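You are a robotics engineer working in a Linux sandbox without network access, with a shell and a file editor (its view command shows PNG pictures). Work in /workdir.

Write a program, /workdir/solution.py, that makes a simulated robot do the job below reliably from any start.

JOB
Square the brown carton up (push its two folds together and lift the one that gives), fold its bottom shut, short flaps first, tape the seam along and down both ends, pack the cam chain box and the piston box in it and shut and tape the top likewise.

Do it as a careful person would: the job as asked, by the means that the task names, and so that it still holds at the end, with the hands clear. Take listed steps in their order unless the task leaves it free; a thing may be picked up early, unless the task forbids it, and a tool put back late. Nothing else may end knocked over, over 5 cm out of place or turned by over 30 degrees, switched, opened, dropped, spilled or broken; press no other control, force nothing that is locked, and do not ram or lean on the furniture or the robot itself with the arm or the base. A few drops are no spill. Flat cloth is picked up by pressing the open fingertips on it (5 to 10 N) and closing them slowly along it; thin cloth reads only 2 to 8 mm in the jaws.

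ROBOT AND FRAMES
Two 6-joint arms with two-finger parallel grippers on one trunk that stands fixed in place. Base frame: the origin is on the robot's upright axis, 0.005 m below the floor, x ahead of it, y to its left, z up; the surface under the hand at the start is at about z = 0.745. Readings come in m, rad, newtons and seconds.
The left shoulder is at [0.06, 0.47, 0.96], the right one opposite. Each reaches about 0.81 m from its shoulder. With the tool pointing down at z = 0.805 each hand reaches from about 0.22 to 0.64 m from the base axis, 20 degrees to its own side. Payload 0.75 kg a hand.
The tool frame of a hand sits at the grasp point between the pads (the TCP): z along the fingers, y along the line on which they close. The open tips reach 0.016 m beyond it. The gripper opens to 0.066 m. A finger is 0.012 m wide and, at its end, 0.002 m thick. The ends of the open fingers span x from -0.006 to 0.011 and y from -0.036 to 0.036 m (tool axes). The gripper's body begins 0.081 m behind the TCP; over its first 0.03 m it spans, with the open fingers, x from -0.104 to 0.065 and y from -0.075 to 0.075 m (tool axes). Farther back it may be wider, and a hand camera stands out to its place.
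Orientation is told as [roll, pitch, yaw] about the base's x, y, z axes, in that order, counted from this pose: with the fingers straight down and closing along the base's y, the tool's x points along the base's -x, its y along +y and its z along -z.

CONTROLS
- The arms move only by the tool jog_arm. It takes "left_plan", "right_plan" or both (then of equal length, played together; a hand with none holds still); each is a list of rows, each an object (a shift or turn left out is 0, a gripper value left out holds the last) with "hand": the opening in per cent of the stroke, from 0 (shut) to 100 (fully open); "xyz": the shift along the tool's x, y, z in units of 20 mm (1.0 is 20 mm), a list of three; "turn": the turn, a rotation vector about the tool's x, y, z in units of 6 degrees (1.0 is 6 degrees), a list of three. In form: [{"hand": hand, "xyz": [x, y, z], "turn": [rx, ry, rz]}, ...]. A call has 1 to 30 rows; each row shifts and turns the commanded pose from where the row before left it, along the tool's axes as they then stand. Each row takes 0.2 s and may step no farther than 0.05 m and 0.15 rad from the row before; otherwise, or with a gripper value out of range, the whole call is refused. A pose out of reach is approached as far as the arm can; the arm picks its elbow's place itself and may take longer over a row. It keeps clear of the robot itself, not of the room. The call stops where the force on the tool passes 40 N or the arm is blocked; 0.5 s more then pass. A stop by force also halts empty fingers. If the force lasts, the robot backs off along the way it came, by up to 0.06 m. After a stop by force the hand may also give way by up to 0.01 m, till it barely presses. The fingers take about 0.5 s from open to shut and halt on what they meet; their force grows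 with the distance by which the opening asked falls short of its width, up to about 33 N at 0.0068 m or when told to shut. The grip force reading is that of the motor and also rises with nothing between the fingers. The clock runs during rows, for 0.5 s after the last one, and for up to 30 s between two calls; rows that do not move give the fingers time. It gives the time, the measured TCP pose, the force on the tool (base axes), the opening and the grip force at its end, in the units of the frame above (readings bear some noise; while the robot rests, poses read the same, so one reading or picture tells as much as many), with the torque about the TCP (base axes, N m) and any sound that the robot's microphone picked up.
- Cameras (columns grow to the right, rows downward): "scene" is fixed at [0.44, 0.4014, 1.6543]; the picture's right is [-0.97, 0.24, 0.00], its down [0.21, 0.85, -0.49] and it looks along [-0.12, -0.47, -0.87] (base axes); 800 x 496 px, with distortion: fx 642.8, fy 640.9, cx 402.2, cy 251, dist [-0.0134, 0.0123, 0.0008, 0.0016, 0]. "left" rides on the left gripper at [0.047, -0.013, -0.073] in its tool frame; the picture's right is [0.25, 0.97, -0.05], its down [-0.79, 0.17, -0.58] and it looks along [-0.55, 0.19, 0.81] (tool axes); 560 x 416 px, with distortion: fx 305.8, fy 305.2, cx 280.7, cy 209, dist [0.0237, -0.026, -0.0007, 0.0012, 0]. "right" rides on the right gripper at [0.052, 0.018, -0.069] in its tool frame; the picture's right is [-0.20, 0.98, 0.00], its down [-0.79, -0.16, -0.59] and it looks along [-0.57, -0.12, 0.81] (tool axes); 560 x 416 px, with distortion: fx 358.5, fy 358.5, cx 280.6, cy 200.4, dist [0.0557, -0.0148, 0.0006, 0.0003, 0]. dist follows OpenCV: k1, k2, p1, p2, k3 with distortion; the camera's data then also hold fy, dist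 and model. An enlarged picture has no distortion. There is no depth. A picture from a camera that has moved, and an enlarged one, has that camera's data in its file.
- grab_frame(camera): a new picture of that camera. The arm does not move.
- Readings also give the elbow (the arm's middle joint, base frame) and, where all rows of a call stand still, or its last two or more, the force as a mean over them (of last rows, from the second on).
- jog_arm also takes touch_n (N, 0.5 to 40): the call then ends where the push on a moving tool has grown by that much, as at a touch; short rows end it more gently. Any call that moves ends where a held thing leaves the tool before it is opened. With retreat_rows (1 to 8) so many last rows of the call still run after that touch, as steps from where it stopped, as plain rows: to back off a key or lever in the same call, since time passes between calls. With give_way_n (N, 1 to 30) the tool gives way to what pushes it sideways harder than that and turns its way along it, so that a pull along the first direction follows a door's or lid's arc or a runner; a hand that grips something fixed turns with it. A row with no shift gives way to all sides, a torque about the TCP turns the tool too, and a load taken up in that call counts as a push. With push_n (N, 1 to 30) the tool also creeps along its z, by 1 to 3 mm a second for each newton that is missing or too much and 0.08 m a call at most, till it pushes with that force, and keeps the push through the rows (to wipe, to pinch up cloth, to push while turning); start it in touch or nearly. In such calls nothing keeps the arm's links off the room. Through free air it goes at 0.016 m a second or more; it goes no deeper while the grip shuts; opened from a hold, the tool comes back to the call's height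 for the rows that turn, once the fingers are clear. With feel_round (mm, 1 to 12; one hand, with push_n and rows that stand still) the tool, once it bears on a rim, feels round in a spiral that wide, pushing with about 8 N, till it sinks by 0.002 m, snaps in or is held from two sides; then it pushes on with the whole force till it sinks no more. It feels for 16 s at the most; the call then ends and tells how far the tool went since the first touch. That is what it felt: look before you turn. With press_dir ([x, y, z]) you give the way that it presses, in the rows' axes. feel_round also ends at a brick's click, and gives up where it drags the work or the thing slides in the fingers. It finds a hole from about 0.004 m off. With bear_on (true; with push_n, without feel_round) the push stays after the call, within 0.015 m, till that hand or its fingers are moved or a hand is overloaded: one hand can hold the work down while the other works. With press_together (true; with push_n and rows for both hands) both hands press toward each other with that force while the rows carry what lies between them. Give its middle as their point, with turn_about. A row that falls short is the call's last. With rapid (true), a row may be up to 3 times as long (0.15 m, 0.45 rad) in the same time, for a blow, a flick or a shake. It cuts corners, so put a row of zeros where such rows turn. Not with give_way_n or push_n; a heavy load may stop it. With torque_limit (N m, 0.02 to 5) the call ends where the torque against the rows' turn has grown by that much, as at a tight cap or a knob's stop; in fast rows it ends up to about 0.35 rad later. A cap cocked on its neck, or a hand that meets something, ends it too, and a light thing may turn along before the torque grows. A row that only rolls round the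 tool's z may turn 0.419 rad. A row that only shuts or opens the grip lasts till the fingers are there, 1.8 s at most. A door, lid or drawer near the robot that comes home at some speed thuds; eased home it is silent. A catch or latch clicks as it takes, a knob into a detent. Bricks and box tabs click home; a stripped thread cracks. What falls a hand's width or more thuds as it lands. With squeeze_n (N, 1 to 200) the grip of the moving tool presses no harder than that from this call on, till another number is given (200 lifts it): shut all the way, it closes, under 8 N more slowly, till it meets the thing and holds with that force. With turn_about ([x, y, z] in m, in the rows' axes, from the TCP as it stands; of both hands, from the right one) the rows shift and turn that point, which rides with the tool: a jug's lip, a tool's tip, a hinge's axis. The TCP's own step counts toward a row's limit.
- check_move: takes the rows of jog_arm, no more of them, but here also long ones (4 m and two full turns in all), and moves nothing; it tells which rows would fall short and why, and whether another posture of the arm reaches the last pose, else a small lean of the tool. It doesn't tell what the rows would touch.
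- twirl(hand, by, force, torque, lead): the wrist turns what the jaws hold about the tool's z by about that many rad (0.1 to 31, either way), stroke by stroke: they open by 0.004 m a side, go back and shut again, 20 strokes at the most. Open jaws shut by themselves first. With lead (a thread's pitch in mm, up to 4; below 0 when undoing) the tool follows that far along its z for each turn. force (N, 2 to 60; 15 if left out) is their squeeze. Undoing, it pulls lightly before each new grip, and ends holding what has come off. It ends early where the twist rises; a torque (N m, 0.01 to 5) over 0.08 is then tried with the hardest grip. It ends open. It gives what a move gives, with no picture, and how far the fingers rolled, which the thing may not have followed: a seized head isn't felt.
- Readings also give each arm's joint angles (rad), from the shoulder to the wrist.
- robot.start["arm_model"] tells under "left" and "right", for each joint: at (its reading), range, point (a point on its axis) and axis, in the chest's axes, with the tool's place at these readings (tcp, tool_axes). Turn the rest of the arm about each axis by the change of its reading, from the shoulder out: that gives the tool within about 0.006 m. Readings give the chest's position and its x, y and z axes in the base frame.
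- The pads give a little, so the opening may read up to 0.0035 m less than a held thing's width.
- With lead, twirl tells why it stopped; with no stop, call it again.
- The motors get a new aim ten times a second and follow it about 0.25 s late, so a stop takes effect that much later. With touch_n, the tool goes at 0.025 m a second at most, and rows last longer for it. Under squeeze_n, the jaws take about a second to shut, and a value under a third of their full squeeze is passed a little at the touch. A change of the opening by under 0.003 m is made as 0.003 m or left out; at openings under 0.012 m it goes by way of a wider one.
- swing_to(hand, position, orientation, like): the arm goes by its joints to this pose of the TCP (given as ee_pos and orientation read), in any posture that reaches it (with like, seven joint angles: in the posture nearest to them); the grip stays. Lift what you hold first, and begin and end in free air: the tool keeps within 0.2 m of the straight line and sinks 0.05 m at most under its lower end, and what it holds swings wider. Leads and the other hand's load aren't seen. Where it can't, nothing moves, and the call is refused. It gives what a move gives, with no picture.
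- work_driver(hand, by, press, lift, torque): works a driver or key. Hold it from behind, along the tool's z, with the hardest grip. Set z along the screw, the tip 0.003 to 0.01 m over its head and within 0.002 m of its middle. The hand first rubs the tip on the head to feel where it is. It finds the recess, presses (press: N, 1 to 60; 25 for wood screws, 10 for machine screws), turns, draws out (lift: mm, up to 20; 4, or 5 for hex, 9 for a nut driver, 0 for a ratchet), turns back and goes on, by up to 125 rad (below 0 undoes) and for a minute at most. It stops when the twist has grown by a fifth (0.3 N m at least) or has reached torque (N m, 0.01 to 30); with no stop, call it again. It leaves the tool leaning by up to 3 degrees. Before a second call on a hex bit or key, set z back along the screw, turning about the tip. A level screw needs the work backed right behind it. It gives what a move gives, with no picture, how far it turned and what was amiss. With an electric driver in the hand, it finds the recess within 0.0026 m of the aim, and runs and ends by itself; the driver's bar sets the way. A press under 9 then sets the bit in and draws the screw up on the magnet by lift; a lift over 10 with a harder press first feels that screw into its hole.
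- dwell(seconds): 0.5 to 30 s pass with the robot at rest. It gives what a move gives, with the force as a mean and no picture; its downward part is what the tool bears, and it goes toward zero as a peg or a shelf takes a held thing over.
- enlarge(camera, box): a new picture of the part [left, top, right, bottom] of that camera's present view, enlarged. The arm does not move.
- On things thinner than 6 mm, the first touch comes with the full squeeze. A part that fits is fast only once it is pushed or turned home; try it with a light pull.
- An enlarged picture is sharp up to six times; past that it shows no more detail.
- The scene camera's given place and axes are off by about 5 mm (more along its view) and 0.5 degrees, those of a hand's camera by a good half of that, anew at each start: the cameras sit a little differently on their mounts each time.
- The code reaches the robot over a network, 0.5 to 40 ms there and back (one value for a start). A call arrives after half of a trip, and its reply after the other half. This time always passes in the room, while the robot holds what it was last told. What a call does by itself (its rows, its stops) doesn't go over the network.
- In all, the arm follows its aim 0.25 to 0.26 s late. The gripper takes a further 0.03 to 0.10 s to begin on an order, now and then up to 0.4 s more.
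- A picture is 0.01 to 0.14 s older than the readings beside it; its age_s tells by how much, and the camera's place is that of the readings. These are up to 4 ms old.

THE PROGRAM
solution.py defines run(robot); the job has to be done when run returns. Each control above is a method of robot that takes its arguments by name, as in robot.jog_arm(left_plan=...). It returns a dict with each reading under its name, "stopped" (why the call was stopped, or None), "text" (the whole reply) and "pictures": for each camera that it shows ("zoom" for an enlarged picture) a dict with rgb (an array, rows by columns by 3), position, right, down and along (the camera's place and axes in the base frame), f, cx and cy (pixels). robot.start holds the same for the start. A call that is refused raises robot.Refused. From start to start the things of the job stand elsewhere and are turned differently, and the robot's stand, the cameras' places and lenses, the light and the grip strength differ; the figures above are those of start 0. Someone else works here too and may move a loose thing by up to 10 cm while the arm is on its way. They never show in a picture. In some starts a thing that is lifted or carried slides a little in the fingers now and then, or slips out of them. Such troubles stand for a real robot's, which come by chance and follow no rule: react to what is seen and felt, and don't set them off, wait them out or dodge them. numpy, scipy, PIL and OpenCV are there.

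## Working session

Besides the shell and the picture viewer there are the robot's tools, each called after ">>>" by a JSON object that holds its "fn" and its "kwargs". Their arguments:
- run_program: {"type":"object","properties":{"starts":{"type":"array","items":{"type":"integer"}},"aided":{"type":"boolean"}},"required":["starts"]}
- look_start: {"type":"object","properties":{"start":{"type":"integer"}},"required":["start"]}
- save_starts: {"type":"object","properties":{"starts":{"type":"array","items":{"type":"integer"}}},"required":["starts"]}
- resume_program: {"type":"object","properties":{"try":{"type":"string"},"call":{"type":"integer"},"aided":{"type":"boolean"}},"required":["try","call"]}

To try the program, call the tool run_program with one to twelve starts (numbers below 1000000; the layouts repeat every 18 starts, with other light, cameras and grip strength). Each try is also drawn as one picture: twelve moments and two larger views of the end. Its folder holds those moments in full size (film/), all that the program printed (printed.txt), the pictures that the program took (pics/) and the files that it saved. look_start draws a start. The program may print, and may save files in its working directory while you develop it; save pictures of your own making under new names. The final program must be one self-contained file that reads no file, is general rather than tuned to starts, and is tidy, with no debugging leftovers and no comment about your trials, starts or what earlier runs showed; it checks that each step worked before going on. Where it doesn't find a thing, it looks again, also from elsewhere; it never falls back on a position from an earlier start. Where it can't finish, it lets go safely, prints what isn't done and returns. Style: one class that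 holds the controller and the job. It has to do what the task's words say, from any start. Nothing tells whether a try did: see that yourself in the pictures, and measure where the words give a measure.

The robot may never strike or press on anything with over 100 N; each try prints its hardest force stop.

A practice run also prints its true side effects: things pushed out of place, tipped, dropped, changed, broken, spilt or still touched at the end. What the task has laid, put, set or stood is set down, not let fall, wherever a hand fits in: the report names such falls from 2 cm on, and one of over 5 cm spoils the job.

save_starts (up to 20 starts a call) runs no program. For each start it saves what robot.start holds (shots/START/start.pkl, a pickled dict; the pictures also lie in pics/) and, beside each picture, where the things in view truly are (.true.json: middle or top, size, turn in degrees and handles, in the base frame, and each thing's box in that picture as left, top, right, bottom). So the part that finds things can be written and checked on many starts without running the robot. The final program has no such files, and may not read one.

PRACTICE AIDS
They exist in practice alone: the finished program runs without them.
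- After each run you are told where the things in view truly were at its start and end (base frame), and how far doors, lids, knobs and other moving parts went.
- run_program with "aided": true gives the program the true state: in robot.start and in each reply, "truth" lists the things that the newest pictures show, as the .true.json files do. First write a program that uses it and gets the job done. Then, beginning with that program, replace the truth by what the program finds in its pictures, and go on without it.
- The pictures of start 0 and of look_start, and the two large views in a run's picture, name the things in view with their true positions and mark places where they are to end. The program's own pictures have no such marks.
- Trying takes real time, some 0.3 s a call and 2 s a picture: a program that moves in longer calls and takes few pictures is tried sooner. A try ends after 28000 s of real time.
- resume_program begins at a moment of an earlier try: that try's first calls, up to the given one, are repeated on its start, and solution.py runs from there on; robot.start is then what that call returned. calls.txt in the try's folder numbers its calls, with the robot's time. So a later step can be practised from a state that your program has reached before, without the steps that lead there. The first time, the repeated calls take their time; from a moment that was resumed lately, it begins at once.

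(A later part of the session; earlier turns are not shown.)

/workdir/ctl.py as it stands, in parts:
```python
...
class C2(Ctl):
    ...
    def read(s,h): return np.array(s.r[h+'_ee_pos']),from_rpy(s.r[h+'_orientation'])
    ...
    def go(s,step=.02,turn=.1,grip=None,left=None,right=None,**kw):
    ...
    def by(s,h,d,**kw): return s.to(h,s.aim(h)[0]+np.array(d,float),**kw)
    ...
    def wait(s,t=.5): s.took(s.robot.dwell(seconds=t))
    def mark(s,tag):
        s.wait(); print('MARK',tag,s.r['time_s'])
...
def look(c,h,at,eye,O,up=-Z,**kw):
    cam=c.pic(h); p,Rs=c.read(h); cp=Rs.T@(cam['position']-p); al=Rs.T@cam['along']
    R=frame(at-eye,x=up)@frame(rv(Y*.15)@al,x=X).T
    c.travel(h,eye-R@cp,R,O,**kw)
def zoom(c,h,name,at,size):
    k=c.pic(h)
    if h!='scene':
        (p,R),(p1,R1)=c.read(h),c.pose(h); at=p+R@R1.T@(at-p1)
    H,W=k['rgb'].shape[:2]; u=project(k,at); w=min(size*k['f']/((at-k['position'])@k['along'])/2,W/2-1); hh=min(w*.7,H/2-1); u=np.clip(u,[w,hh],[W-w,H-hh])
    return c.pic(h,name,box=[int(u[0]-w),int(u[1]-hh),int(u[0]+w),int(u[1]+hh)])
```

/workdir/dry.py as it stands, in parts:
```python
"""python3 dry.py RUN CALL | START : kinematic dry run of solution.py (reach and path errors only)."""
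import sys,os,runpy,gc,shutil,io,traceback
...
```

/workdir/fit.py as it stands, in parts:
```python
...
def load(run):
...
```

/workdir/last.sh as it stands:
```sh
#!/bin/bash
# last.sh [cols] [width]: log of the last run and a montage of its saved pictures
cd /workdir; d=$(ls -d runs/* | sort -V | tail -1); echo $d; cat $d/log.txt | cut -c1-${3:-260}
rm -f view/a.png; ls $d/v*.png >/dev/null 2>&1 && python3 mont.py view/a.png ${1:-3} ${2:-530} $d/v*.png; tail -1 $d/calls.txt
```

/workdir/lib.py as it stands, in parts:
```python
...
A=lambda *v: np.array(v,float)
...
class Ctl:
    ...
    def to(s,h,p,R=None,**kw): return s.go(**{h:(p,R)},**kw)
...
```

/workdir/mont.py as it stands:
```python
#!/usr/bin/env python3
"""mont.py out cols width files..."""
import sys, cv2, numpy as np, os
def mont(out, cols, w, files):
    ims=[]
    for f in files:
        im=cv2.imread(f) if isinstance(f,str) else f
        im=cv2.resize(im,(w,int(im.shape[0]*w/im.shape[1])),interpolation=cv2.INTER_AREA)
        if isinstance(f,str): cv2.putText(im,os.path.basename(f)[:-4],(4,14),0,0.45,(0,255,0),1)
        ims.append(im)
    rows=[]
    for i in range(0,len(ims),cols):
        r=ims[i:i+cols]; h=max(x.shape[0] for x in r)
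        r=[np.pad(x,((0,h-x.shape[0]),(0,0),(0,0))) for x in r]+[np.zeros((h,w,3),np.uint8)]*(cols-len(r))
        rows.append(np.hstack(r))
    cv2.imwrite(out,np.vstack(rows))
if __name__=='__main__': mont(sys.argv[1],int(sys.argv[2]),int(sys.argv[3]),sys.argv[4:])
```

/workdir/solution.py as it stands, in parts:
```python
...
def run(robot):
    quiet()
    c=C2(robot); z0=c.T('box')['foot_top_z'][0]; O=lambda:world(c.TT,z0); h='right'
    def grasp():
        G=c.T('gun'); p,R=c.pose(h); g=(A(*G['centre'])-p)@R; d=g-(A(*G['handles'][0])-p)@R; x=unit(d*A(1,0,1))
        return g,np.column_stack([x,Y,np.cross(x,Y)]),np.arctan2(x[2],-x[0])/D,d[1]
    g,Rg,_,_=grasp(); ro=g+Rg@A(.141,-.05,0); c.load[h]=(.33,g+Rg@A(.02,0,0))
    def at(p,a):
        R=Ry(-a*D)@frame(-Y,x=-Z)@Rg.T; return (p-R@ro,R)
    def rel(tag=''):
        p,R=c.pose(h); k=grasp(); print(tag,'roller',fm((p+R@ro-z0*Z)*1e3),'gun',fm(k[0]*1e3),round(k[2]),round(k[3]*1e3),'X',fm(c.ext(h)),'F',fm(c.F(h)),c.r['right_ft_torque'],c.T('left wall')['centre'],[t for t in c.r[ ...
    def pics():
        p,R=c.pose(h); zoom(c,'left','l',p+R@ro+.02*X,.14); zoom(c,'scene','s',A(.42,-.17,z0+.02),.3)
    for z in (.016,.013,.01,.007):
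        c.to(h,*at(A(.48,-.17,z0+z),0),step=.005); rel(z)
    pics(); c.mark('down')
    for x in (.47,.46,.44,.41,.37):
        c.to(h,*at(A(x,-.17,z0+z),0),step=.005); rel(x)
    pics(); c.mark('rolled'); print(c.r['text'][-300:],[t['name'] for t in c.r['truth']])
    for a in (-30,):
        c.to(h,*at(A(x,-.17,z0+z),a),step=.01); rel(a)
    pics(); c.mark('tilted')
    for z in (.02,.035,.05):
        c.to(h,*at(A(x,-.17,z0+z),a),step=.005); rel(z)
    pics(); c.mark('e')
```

View /workdir/view/a.png

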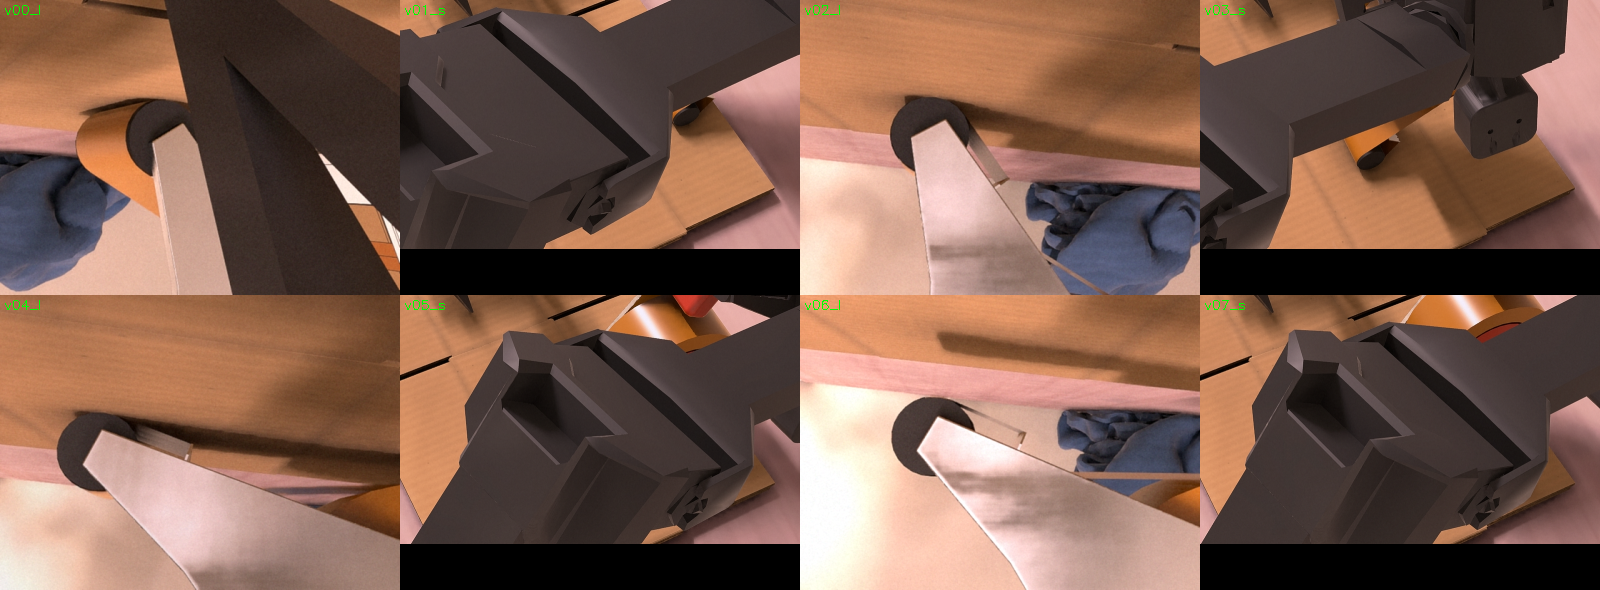

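```bash
cd /workdir; python3 - <<'EOF'
s=open('solution.py').read()
a=s.index("    for z in (.016,")
s=s[:a].replace("c.load[h]=(.33","c.load[h]=(.26").replace("; zoom(c,'scene','s',A(.42,-.1,z0+.02),.3)","")+"""    def stroke(x,y,a,z,d=-.05):
        c.go(right=[at(A(x,y,z0+.06),a),at(A(x,y,z0+.03),a)]); c.to(h,*at(A(x,y+(z-.025)*.4,z0+z),a),step=.005); rel('down'); c.wait(1)
        c.to(h,*at(A(x+d,y+(z-.025)*.4,z0+z),a),step=.005); rel('rolled'); c.mark('r')
        c.to(h,*at(A(x+d,y,z0+.045),a),step=.005); rel('up'); pics()
    stroke(.45,-.17,55,.0)
    stroke(.42,-.17,10,-.015)
    c.by('left',.05*Z); look(c,'left',A(.37,.04,z0+.03),A(.37,.27,.86),O())
    stroke(.375,.039,10,.0,-.04)
    stroke(.375,.039,50,.0,-.04)
    c.mark('e')
"""
open('solution.py','w').write(s)
EOF
python3 dry.py 029 122
```

```text
down roller (450 -180 0) gun (-120 104 99) 34 -92 X (-0 0 -0) F (1 1 -13) [0.14, -0.3, -0.37] [0.367, 0.039, 0.756] []
  File "/workdir/solution.py", line 20, in run
  File "/workdir/solution.py", line 18, in stroke
  File "/workdir/lib.py", line 113, in to
  File "/workdir/ctl.py", line 94, in go
  File "/workdir/ctl.py", line 84, in solve
ctl.Stop: wrist flips right [ 0.2483 -0.1774  0.8946] [ 0.9412  0.0953  2.7921  3.0439  0.97   -1.0317] [ 0.9664  0.0907  2.802  -0.0687 -0.9748  2.1018]
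```

```bash
cd /workdir; sed -i 's/stroke(.45,-.17,55/stroke(.485,-.17,55/; s/stroke(.375,.039,50/stroke(.375,.039,38/' solution.py; python3 dry.py 029 122
```

```text
dry ok
```

>>> {"fn": "resume_program", "kwargs": {"try": "029_start14", "call": 122, "aided": true}}

```text
start 14: the program ran to its end; ended at 191 s after 44 calls; force stops 0; side effects: carton gun is still touched; picture: runs/030_start14/film.png
truly, at the start (base frame, m): brown carton middle [0.39, -0.14, 0.749], turned -87.0 degrees; cam chain box middle [0.37, 0.198, 0.761], turned -102.0 degrees; brown carton inside top [0.346, -0.142, 0.836], turned -87.0 degrees; piston box middle [0.479, 0.224, 0.773], turned -32.0 degrees; brown carton left wall middle [0.389, -0.105, 0.756], turned to 2.0 degrees (shut 90.0, open 0.0); brown carton left bottom flap middle [0.299, -0.109, 0.756], turned to 0.0 degrees (shut 90.0, open 0.0); brown carton front bottom flap middle [0.297, -0.145, 0.749], turned to 0.0 degrees (shut 90.0, open 0.0); brown carton left top flap middle [0.479, -0.101, 0.756], turned to 0.0 degrees (shut 90.0, open 0.0); brown carton front top flap middle [0.484, -0.136, 0.749], turned to 0.0 degrees (shut 90.0, open 0.0); brown carton back wall middle [0.398, -0.31, 0.759], turned to 178.0 degrees (shut 90.0, open 0.0); brown carton back bottom flap middle [0.305, -0.314, 0.759], turned to 0.0 degrees (shut 90.0, open 0.0); brown carton back top flap middle [0.492, -0.306, 0.759], turned to 0.0 degrees (shut 90.0, open 0.0); brown carton right wall middle [0.4, -0.345, 0.752], turned to 2.0 degrees (shut 90.0, open 0.0); brown carton right bottom flap middle [0.31, -0.349, 0.752], turned to -0.0 degrees (shut 90.0, open 0.0); brown carton right top flap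 middle [0.49, -0.341, 0.752], turned to -0.0 degrees (shut 90.0, open 0.0); red tape gun middle [0.438, -0.503, 0.776], turned -14.0 degrees
truly, at the end (base frame, m): brown carton middle [0.366, 0.006, 0.749], turned -87.0 degrees; cam chain box middle [0.267, 0.4, 0.761], turned -90.0 degrees; brown carton inside top [0.321, 0.004, 0.836], turned -87.0 degrees; piston box middle [0.396, 0.398, 0.773], turned -90.0 degrees; red tape gun middle [0.287, 0.035, 0.986], turned -6.0 degrees; brown carton left wall middle [0.364, 0.041, 0.756], turned to 2.0 degrees (shut 90.0, open 0.0); brown carton left top flap middle [0.454, 0.046, 0.756], turned to 0.3 degrees (shut 90.0, open 0.0); brown carton left bottom flap middle [0.274, 0.036, 0.756], turned to 0.0 degrees (shut 90.0, open 0.0); brown carton front top flap middle [0.46, 0.011, 0.749], turned to 0.0 degrees (shut 90.0, open 0.0); brown carton front bottom flap middle [0.272, 0.001, 0.749], turned to 0.0 degrees (shut 90.0, open 0.0); brown carton back bottom flap middle [0.281, -0.169, 0.759], turned to 0.0 degrees (shut 90.0, open 0.0); brown carton back wall middle [0.375, -0.164, 0.759], turned to 178.0 degrees (shut 90.0, open 0.0); brown carton back top flap middle [0.469, -0.159, 0.759], turned to 0.4 degrees (shut 90.0, open 0.0); brown carton right bottom flap middle [0.287, -0.203, 0.752], turned to 0.0 degrees (shut 90.0, open 0.0); blue towel tub middle [0.64, 0.424, 0.775], turned -94.0 degrees; yellow towel middle [0.662, 0.424, 0.778], its own corners [[0.629, 0.42, 0.752], [0.57, 0.352, 0.765], [0.588, 0.388, 0.792], [0.749, 0.529, 0.768]], 21% lying open
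truly, parts that move: brown carton left wall turns from 90 (shut) to 0 (open) degrees: 2 at the start, 2 to 2 on the way, 2 at the end; brown carton left bottom flap turns from 90 (shut) to 0 (open) degrees: 0 at the start, 0 to 0 on the way, 0 at the end; brown carton front bottom flap turns from 90 (shut) to 0 (open) degrees: 0 at the start, 0 to 0 on the way, 0 at the end; brown carton left top flap turns from 90 (shut) to 0 (open) degrees: 0 at the start, 0 to 0.3 on the way, 0.3 at the end; brown carton front top flap turns from 90 (shut) to 0 (open) degrees: 0 at the start, 0 to 0 on the way, 0 at the end; brown carton back wall turns from 90 (shut) to 0 (open) degrees: 178 at the start, 178 to 178 on the way, 178 at the end; brown carton back bottom flap turns from 90 (shut) to 0 (open) degrees: 0 at the start, 0 to 0 on the way, 0 at the end; brown carton back top flap turns from 90 (shut) to 0 (open) degrees: 0 at the start, 0 to 0.5 on the way, 0.4 at the end
```

```bash
cd /workdir; ./last.sh 4 400 150
```

```text
runs/030_start14
state from /workdir/runs/029_start14/tr2.pkl
down roller (496 -172 19) gun (-51 16 31) 35 20 X (0 1 5) F (3 4 10) [-0.31, -0.53, 0.06] [0.367, 0.039, 0.756] []
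rolled roller (446 -172 18) gun (-51 17 31) 34 21 X (2 4 4) F (10 6 -8) [-0.31, -0.43, 0.07] [0.367, 0.039, 0.756] []
MARK r 145.6
up roller (435 -165 44) gun (-52 15 32) 35 17 X (4 8 -2) F (1 -1 -20) [0.4, 0.12, -0.03] [0.367, 0.039, 0.756] []
down roller (432 -160 21) gun (-55 12 32) 32 14 X (-1 2 14) F (0 3 27) [0.11, 0.48, 0.37] [0.367, 0.039, 0.757] []
rolled roller (395 -169 16) gun (-50 21 30) 34 28 X (-1 -2 13) F (12 3 13) [0.19, -0.65, 0.31] [0.367, 0.038, 0.757] []
MARK r 158.7
up roller (369 -168 44) gun (-51 15 31) 34 18 X (2 4 -2) F (2 2 -15) [0.09, -0.04, -0.35] [0.367, 0.038, 0.756] []
down roller (378 42 16) gun (-53 15 30) 33 17 X (3 6 4) F (8 11 9) [-0.18, 0.35, 0.28] [0.364, 0.041, 0.756] []
rolled roller (344 38 16) gun (-52 14 30) 33 17 X (1 1 5) F (11 12 1) [-0.1, -0.01, 0.35] [0.364, 0.041, 0.756] []
MARK r 175.6
up roller (334 41 41) gun (-52 15 30) 33 16 X (2 6 -2) F (2 1 -13) [0.2, 0.01, -0.26] [0.364, 0.041, 0.756] []
NOTE right hand out of reach, approached as far as the arm can: row 5 (row 5: the arm can't take that pose from this posture; short by 0.006 m and 0.0
down roller (372 29 36) gun (-51 14 29) 33 17 X (-20 -58 16) F (3 10 -2) [-0.29, 0.48, -0.03] [0.364, 0.041, 0.756] []
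rolled roller (334 33 45) gun (-51 14 30) 33 16 X (-19 -58 17) F (7 16 -9) [-0.25, 0.5, 0.26] [0.364, 0.041, 0.756] []
MARK r 186.8
up roller (335 41 89) gun (-52 14 30) 33 16 X (-3 -8 16) F (4 2 -8) [0.21, 0.31, 0.27] [0.364, 0.041, 0.756] []
MARK e 190.5
166 190.5 s dwell
```

View /workdir/view/a.png

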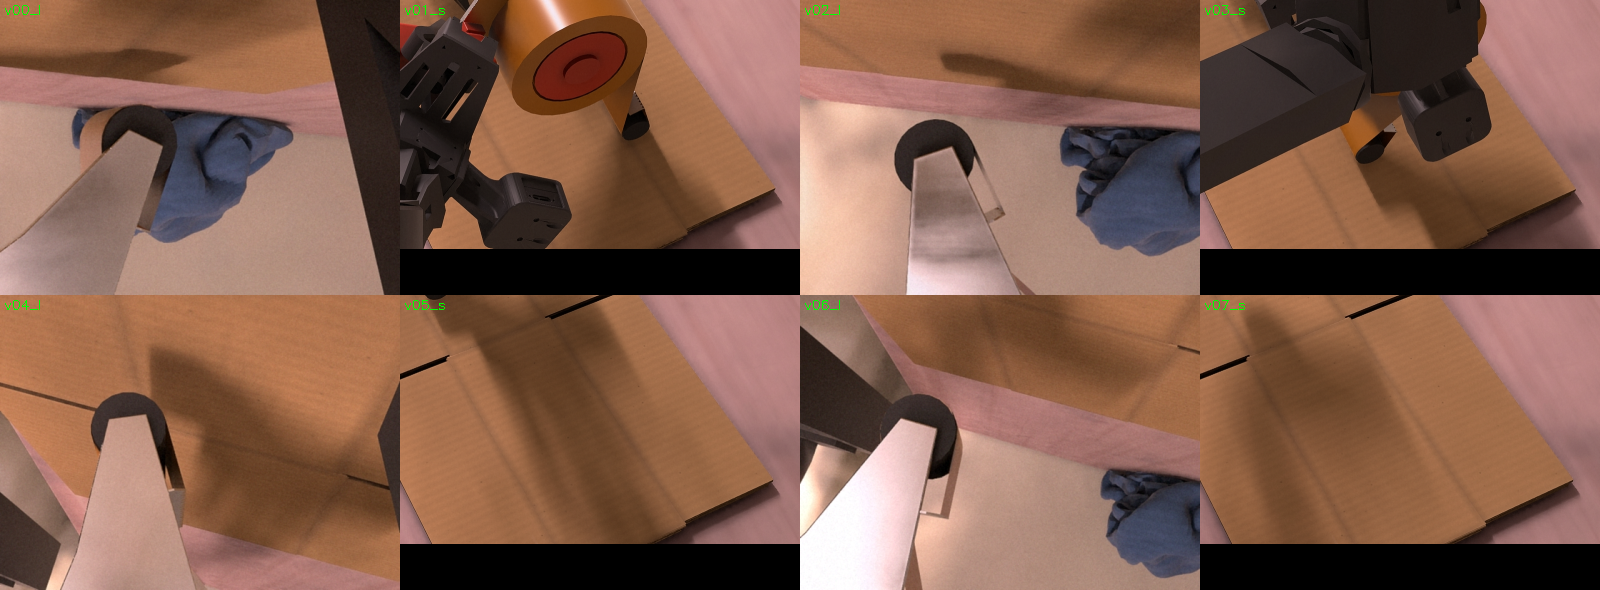

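```bash
cd /workdir && ls -la
```

```text
total 108
drwxr-xr-x  8 agent agent  4096 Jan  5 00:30 .
drwxr-xr-x 22 root  root   4096 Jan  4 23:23 ..
drwxr-xr-x  2 agent agent  4096 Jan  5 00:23 __pycache__
-rw-r--r--  1 agent agent  8757 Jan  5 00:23 ctl.py
-rw-r--r--  1 agent agent  1940 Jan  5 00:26 dry.py
-rw-r--r--  1 agent agent  2860 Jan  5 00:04 fit.py
-rw-r--r--  1 agent agent  1434 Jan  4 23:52 idf.py
-rw-r--r--  1 agent agent  1596 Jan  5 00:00 idf2.py
-rw-r--r--  1 agent agent   505 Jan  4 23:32 kin.py
-rwxr-xr-x  1 agent agent   317 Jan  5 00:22 last.sh
-rw-r--r--  1 agent agent 12787 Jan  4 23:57 lib.py
-rw-r--r--  1 agent agent   790 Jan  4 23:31 mont.py
drwxr-xr-x  2 agent agent  4096 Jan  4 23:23 pics
drwxr-xr-x 32 agent agent  4096 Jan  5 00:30 runs
-rw-r--r--  1 agent agent  3726 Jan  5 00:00 sfm.py
drwxr-xr-x 30 agent agent  4096 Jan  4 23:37 shots
-rw-r--r--  1 agent agent  1498 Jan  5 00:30 solution.py
drwxr-xr-x  3 agent agent  4096 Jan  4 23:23 start0
-rw-r--r--  1 agent agent   601 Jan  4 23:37 tab.py
drwxr-xr-x  2 agent agent  4096 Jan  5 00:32 view
```

```bash
cd /workdir && cat lib.py
```

```text
"""Development helpers (not part of the final program)."""
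import numpy as np, cv2, pickle
from scipy.spatial.transform import Rotation as Rot
np.set_printoptions(precision=4, suppress=True, linewidth=200)
A=lambda *v: np.array(v,float)
X,Y,Z=np.eye(3)
R0=np.diag([-1.,1,-1])
D=np.pi/180
SH={'left':A(.06,.47,.96),'right':A(.06,-.47,.96)}
LO=A(-3.054,-1.815,.035,-3.054,-1.8326,-3.054); HI=A(3.054,1.2217,3.1067,3.054,2.199,3.054)
def rv(v): return Rot.from_rotvec(v).as_matrix()
def lg(R): return Rot.from_matrix(R).as_rotvec()
def unit(v): return v/np.linalg.norm(v)
def from_rpy(o): return Rot.from_euler('xyz',o).as_matrix()@R0
def to_rpy(R): return Rot.from_matrix(R@R0.T).as_euler('xyz')
def frame(z,x=None,y=None):
    z=unit(np.array(z,float))
    if x is not None:
        y=unit(np.cross(z,x)); x=np.cross(y,z)
    else:
        x=unit(np.cross(y,z)); y=np.cross(z,x)
    return np.column_stack([x,y,z])
def Rz(a): c,s=np.cos(a),np.sin(a); return np.array([[c,-s,0],[s,c,0],[0,0,1.]])
def Ry(a): c,s=np.cos(a),np.sin(a); return np.array([[c,0,s],[0,1.,0],[-s,0,c]])
def Rx(a): c,s=np.cos(a),np.sin(a); return np.array([[1.,0,0],[0,c,-s],[0,s,c]])
def q6(h,j):
    q=np.array(j,float)[[0,1,3,4,5,6]]
    return q*A(-1,1,1,-1,1,-1) if h=='left' else q
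def fk(h,q,full=False):
    R1=Rz(q[0]); R2=R1@Ry(q[1]); e=SH[h]+R2@A(.0595,0,.3); R3=R2@Ry(q[2]); w=e+.3*R3[:,2]
    R4=R3@Rz(q[3]); R5=R4@Ry(q[4]); R=R5@Rz(q[5]); p=w+.1997*R[:,2]
    if full: return p,R,[SH[h],SH[h],e,w,w,w],[Z,R1[:,1],R1[:,1],R3[:,2],R4[:,1],R[:,2]]
    return p,R
def wrap(a): return (a+np.pi)%(2*np.pi)-np.pi
def ik(h,p,R):
    w=p-.1997*R[:,2]-SH[h]; a=np.hypot(.0595,.3); off=np.arctan2(.0595,.3); d=np.linalg.norm(w)
    c=(d*d-a*a-.09)/(2*a*.3)
    if abs(c)>1: return []
    b=np.arccos(c); q1=np.arctan2(w[1],w[0])
    q2=np.arctan2(np.hypot(w[0],w[1]),w[2])-np.arctan2(.3*np.sin(b),a+.3*np.cos(b))-off; q3=b+off
    M=(Rz(q1)@Ry(q2+q3)).T@R
    q5=np.arccos(np.clip(M[2,2],-1,1)); q4=np.arctan2(M[1,2],M[0,2]); q7=np.arctan2(M[2,1],-M[2,0])
    S=[A(q1,q2,q3,q4,q5,q7),A(q1,q2,q3,wrap(q4+np.pi),-q5,wrap(q7+np.pi))]
    return [q for q in S if (q>=LO).all() and (q<=HI).all()]
def project(c,P):
    P=np.asarray(P,float)-c['position']; z=P@c['along']; x=P@c['right']/z; y=P@c['down']/z
    if 'dist' in c:
        k1,k2,p1,p2,k3=c['dist']; r=x*x+y*y; g=1+k1*r+k2*r*r+k3*r**3
        x,y=x*g+2*p1*x*y+p2*(r+2*x*x),y*g+p1*(r+2*y*y)+2*p2*x*y
    return np.stack([c['cx']+c['f']*x,c['cy']+c.get('fy',c['f'])*y],-1)
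def ray(c,uv):
    uv=np.asarray(uv,float); K=np.array([[c['f'],0,c['cx']],[0,c.get('fy',c['f']),c['cy']],[0,0,1]])
    n=cv2.undistortPoints(uv.reshape(-1,1,2),K,np.array(c.get('dist',np.zeros(5)),float)).reshape(uv.shape)
    return n[...,:1]*np.array(c['right'])+n[...,1:]*np.array(c['down'])+np.array(c['along'])
def onz(c,uv,z):
    d=ray(c,uv); o=np.array(c['position']); return o+d*((z-o[2])/d[...,2:])
class Ctl:
    def __init__(s,robot):
        s.robot=robot; s.r=robot.start; s.cmd={}; s.n=0
        for h in SH: s.cmd[h]=s.pose(h)
        if s.r['time_s']==0:
            s.scene()
            for h in SH: s.swing(h,*s.cmd[h])
        else:
            import glob,os
            for d in sorted(glob.glob('/workdir/runs/*/trace.pkl'))[::-1]:
                m=[t for t in trace(d.split('/')[-2]) if -.01<s.r['time_s']-t[1]['time_s']<.5 and ('left_ee_pos' not in s.r or max(abs(A(*s.r[h+'_ee_pos'])-t[1][h+'_ee_pos']).max() for h in SH)<.0006)]
                if m: s.cmd=m[-1][0]; print('cmd from',d); break
    def swing(s,h,p,R,**kw):
        s.r=s.robot.swing_to(hand=h,position=list(map(float,p)),orientation=to_rpy(R).tolist(),**kw); s.cmd[h]=(np.array(p,float),R)
        pickle.dump((dict(s.cmd),{k:v for k,v in s.r.items() if k!='pictures'},kw),open('trace.pkl','ab'))
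    def pose(s,h): return np.array(s.r[h+'_ee_pos']),from_rpy(s.r[h+'_orientation'])
    def q(s,h): return q6(h,s.r[h+'_joint angles'])
    def F(s,h): return np.array(s.r.get(h+'_mean force',s.r[h+'_wrist_force']))
    def T(s,name):
        for t in s.r['truth']:
            if t['name'].endswith(name): return t
    def show(s,h,tag=''):
        p,R=s.pose(h); c,Rc=s.cmd[h]
        f=lambda v,n=0:'('+' '.join(f'{x:.{n}f}' for x in v)+')'
        print(f"{tag} t={s.r['time_s']} {h[0]} p={f(p*1e3)} e={f((p-c)*1e3)} r={f(lg(R@Rc.T)/D)} F={f(s.F(h))} o={s.r[h+'_opening']*1e3:.1f}")
    def play(s,paths,grip=None,**kw):
        n=len(next(iter(paths.values())))
        for i in range(0,n,30):
            plans={}
            for h,path in paths.items():
                p,R=s.cmd[h]; rows=[]
                for p1,R1 in path[i:i+30]:
                    rows.append({'xyz':(R.T@(p1-p)/.02).tolist(),'turn':(lg(R.T@R1)/(6*D)).tolist()}); p,R=p1,R1
                if grip and h in grip and i==0: rows[0]['hand']=grip[h]
                plans[h+'_plan']=rows; s.cmd[h]=(p,R)
            s.r=s.robot.jog_arm(**plans,**kw)
            pickle.dump((dict(s.cmd),{k:v for k,v in s.r.items() if k!='pictures'},kw),open('trace.pkl','ab'))
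            for l in s.r['text'].split('\n'):
                if 'out of reach' in l: print('REACH',l)
            if s.r['stopped']:
                print('STOP',s.r['stopped'].replace(' (the readings are from after the stop)',''))
                for h in paths: s.cmd[h]=s.pose(h)
                return False
        return True
    def go(s,step=.03,turn=.12,grip=None,left=None,right=None,**kw):
        """left/right: a pose or list of poses (p,R); R may be None."""
        W={h:(w if isinstance(w,list) else [w]) for h,w in (('left',left),('right',right)) if w is not None}
        cur={h:s.cmd[h] for h in W}; paths={h:[] for h in W}
        for k in range(len(next(iter(W.values())))):
            tg={h:(np.array(W[h][k][0],float),cur[h][1] if W[h][k][1] is None else W[h][k][1]) for h in W}
            n=max(1,*[int(np.ceil(max(np.linalg.norm(tg[h][0]-cur[h][0])/step,np.linalg.norm(lg(tg[h][1]@cur[h][1].T))/turn)-1e-6)) for h in W])
            for h in W:
                w=lg(tg[h][1]@cur[h][1].T)
                paths[h]+=[(cur[h][0]+(tg[h][0]-cur[h][0])*t,rv(w*t)@cur[h][1]) for t in np.arange(1,n+1)/n]
            cur=tg
        return s.play(paths,grip,**kw)
    def to(s,h,p,R=None,**kw): return s.go(**{h:(p,R)},**kw)
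    def by(s,h,d,**kw): return s.to(h,s.cmd[h][0]+np.array(d,float),**kw)
    def joint_to(s,h,p,R,pick=None,grip=None):
        q0=min(ik(h,*s.cmd[h]),key=lambda q:abs(q-s.q(h)).sum()); S=ik(h,np.array(p,float),R)
        assert S,('unreachable',h,p)
        q1=min(S,key=pick or (lambda q:abs(q-q0).sum()))
        n=2
        while True:
            path=[fk(h,q0+(q1-q0)*t) for t in np.arange(n+1)/n]
            if all(np.linalg.norm(a[0]-b[0])<.04 and np.linalg.norm(lg(a[1].T@b[1]))<.13 for a,b in zip(path,path[1:])) and abs(q1-q0).max()/n<.2: break
            n+=1
        return s.play({h:path[1:]},grip and {h:grip})
    def grip(s,h,v,n=2,**kw):
        s.r=s.robot.jog_arm(**{h+'_plan':[{'hand':v}]+[{}]*n},**kw)
    def wait(s,t=.5): s.r=s.robot.dwell(seconds=t)
    def pic(s,cam,name=None,at=None,size=None,box=None):
        if at is not None:
            c=s.scene(); u=project(c,at); w=size*c['f']/((np.array(at)-c['position'])@c['along'])/2
            w=min(w,399); hh=w*.62; u=np.clip(u,[w,hh],[800-w,496-hh]); box=[int(u[0]-w),int(u[1]-hh),int(u[0]+w),int(u[1]+hh)]
        r=s.robot.enlarge(camera=cam,box=box) if box else s.robot.grab_frame(camera=cam)
        c=r['pictures']['zoom' if box else cam]
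        if 'truth' in r: s.r['truth']=r['truth']
        if name:
            cv2.imwrite(f'v{s.n:02d}_{name}.png',c['rgb'][...,::-1])
            pickle.dump((c,{k:v for k,v in s.r.items() if k!='pictures'}),open(f'v{s.n:02d}_{name}.pkl','wb')); s.n+=1
        return c
    def scene(s):
        if not hasattr(s,'_scene'):
            s._scene=s.robot.start.get('pictures',{}).get('scene') or s.pic('scene')
        return s._scene
def ortho(c,o,u,v,w,h,res,grid=None):
    """Picture of the plane through o (centre) with image right=u, up=v."""
    nx,ny=int(w/res),int(h/res); a,b=np.meshgrid((np.arange(nx)-nx/2)*res,(ny/2-np.arange(ny))*res)
    m=project(c,np.array(o)+a[...,None]*u+b[...,None]*v).astype(np.float32)
    im=cv2.remap(np.ascontiguousarray(c['rgb'][...,::-1]),m[...,0],m[...,1],cv2.INTER_CUBIC)
    if grid:
        for i in range(-100,100):
            for j in range(-100,100):
                x,y=int(nx/2+i*grid/res),int(ny/2-j*grid/res)
                if 0<=x<nx and 0<=y<ny: cv2.circle(im,(x,y),2 if i%5==0 and j%5==0 else 0,(255,255,0) if i or j else (0,0,255),-1)
    return im
def quiet():
    import sys
    sys.stdout=open('log.txt','w',buffering=1)
def state(c,tag='',only='wbt'):
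    o=[]
    for t in c.r['truth']:
        n=t['name']
        if 'now' in t and n.split()[3][0] in only: o.append(''.join(w[0] if w!='back' else 'k' for w in n.split()[2:4])+f"={t['now']:.1f}")
    C=c.T(' carton')
    print('  ',tag,' '.join(sorted(o,key=lambda x:x[1]+x[0])),C and (C['centre'],C['yaw'],C['tilt']))
def touch(c,h,d,dist,n=4,back=0):
    """Move along d till the push grows by n newtons."""
    d=unit(np.array(d,float)); p,R=c.cmd[h]; k=int(np.ceil(dist/.003))
    hit=not c.play({h:[(p+d*dist*(i+1)/k,R) for i in range(k)]},touch_n=n)
    c.show(h,'touch' if hit else 'NO touch')
    if back: c.by(h,-d*back)
    return hit
def jac(h,q):
    p,R,pts,ax=fk(h,q,True)
    return np.array([np.r_[np.cross(a,p-o),a] for o,a in zip(pts,ax)]).T
def trace(d):
    import glob
    f=open(glob.glob(f'/workdir/runs/{d}*')[0]+'/trace.pkl','rb'); o=[]
    while True:
        try: o.append(pickle.load(f))
        except EOFError: return o

# ---------- collision model ----------
def hand_balls(o=.066,cam=(.05,0,-.071)):
    B=[]
    for s in (-1,1):
        y=lambda t:s*(o/2+t)
        B+=[(-.001,y(.001),.014,.002),(.007,y(.001),.014,.002),(-.003,y(.002),.003,.005),(.007,y(.002),.003,.005),(-.007,y(.004),-.012,.007),(.008,y(.004),-.012,.007),
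            (-.013,y(.006),-.03,.009),(.011,y(.006),-.03,.009),(-.019,y(.009),-.052,.012),(.017,y(.009),-.052,.012),(0,y(.009),-.07,.02)]
    B+=[(x,y,-.096,.016) for x in (-.008,.008) for y in np.linspace(-.062,.062,7)]
    B+=[(-.02,0,-.108,.031),(-.094,0,-.112,.031),(-.06,0,-.125,.016),(*cam,.016),(0,0,-.15,.032),(0,0,-.2,.04)]
    return np.array(B)
def balls(h,q,H):
    p,R,pts,ax=fk(h,q,True); s,e,w=pts[0],pts[2],pts[3]
    return np.vstack([np.c_[p+H[:,:3]@R.T,H[:,3]],[[*(e+(w-e)*t),.04] for t in np.linspace(0,.85,7)]])
def box_dist(B,box):
    c,R,half=box; d=abs((B[:,:3]-c)@R)-half
    return np.linalg.norm(np.maximum(d,0),axis=1)+np.minimum(d.max(1),0)-B[:,3]
def world(T,z0):
    O={'table':(A(.6,0,z0-.05),np.eye(3),A(.5,1.2,.05)),'deck':(A(0,0,.81),np.eye(3),A(.19,.65,.025))}
    for t in T.values():
        n=t['name']
        if 'size' in t and 'centre' in t and len(t['size'])==3 and n!='brown carton': O[n]=(A(*t['centre']),Rz(t['yaw']*D),A(*t['size'])/2)
        elif 'shirt' in n: O[n]=(A(*t['centre']),np.eye(3),A(.1,.11,.05))
    return O
def clearance(h,q,O,H,other=None,why=False):
    B=balls(h,q,H); d={n:box_dist(B,b).min() for n,b in O.items()}
    if other is not None: d['arm']=(np.linalg.norm(B[:,None,:3]-other[:,:3],axis=2)-B[:,None,3]-other[:,3]).min()
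    n=len(H); d['self']=(np.linalg.norm(B[n-5,:3]-B[n:,:3],axis=1)-.031-.03).min()+.03
    d['base']=box_dist(B[:n],(SH[h]+A(0,0,.05),np.eye(3),A(.07,.07,.2))).min()
    k=min(d,key=d.get)
    return (d[k],k) if why else d[k]
def plan(h,q0,q1,O,H,other,margin=.025,seed=0):
    g=np.random.default_rng(seed); f=lambda q:clearance(h,q,O,H,other)
    m=min(margin,f(q0)-.002,f(q1)-.002)
    def free(a,b):
        n=int(abs(b-a).max()/.06)+2; Q=[a+(b-a)*t for t in np.linspace(0,1,n)]
        return all(f(Q[i])>=m for i in g.permutation(n))
    if free(q0,q1): return [q1]
    for k in range(400):
        s=.1+k*.004
        a=np.clip(q0+A(0,-.3,-.1,0,0,0)*g.uniform(0,2)+g.normal(0,s,6)*.5,LO+.1,HI-.1); b=np.clip(q1+A(0,-.3,-.1,0,0,0)*g.uniform(0,2)+g.normal(0,s,6)*.5,LO+.1,HI-.1)
        a[2]=max(a[2],.45); b[2]=max(b[2],.45)
        if f(a)>m and f(b)>m and free(q0,a) and free(b,q1) and free(a,b):
            return [a,q1] if free(a,q1) else [b,q1] if free(q0,b) else [a,b,q1]
    raise RuntimeError('no path')
OTHER={'left':'right','right':'left'}
def travel(c,h,q1,O,extra=None,margin=.025):
    H=hand_balls(c.r[h+'_opening']); o=OTHER[h]
    if extra is not None: H=np.vstack([extra,H])
    q=c.q(h)
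    for w in plan(h,q,q1,O,H,balls(o,c.q(o),hand_balls(c.r[o+'_opening'])),margin):
        n=int(abs(w-q).max()/1.0)+1
        for t in np.arange(1,n+1)/n:
            x=q+(w-q)*t; j=x*A(-1,1,1,-1,1,-1) if h=='left' else x
            c.swing(h,*fk(h,x),like=np.insert(j,2,0).tolist())
        q=w
```

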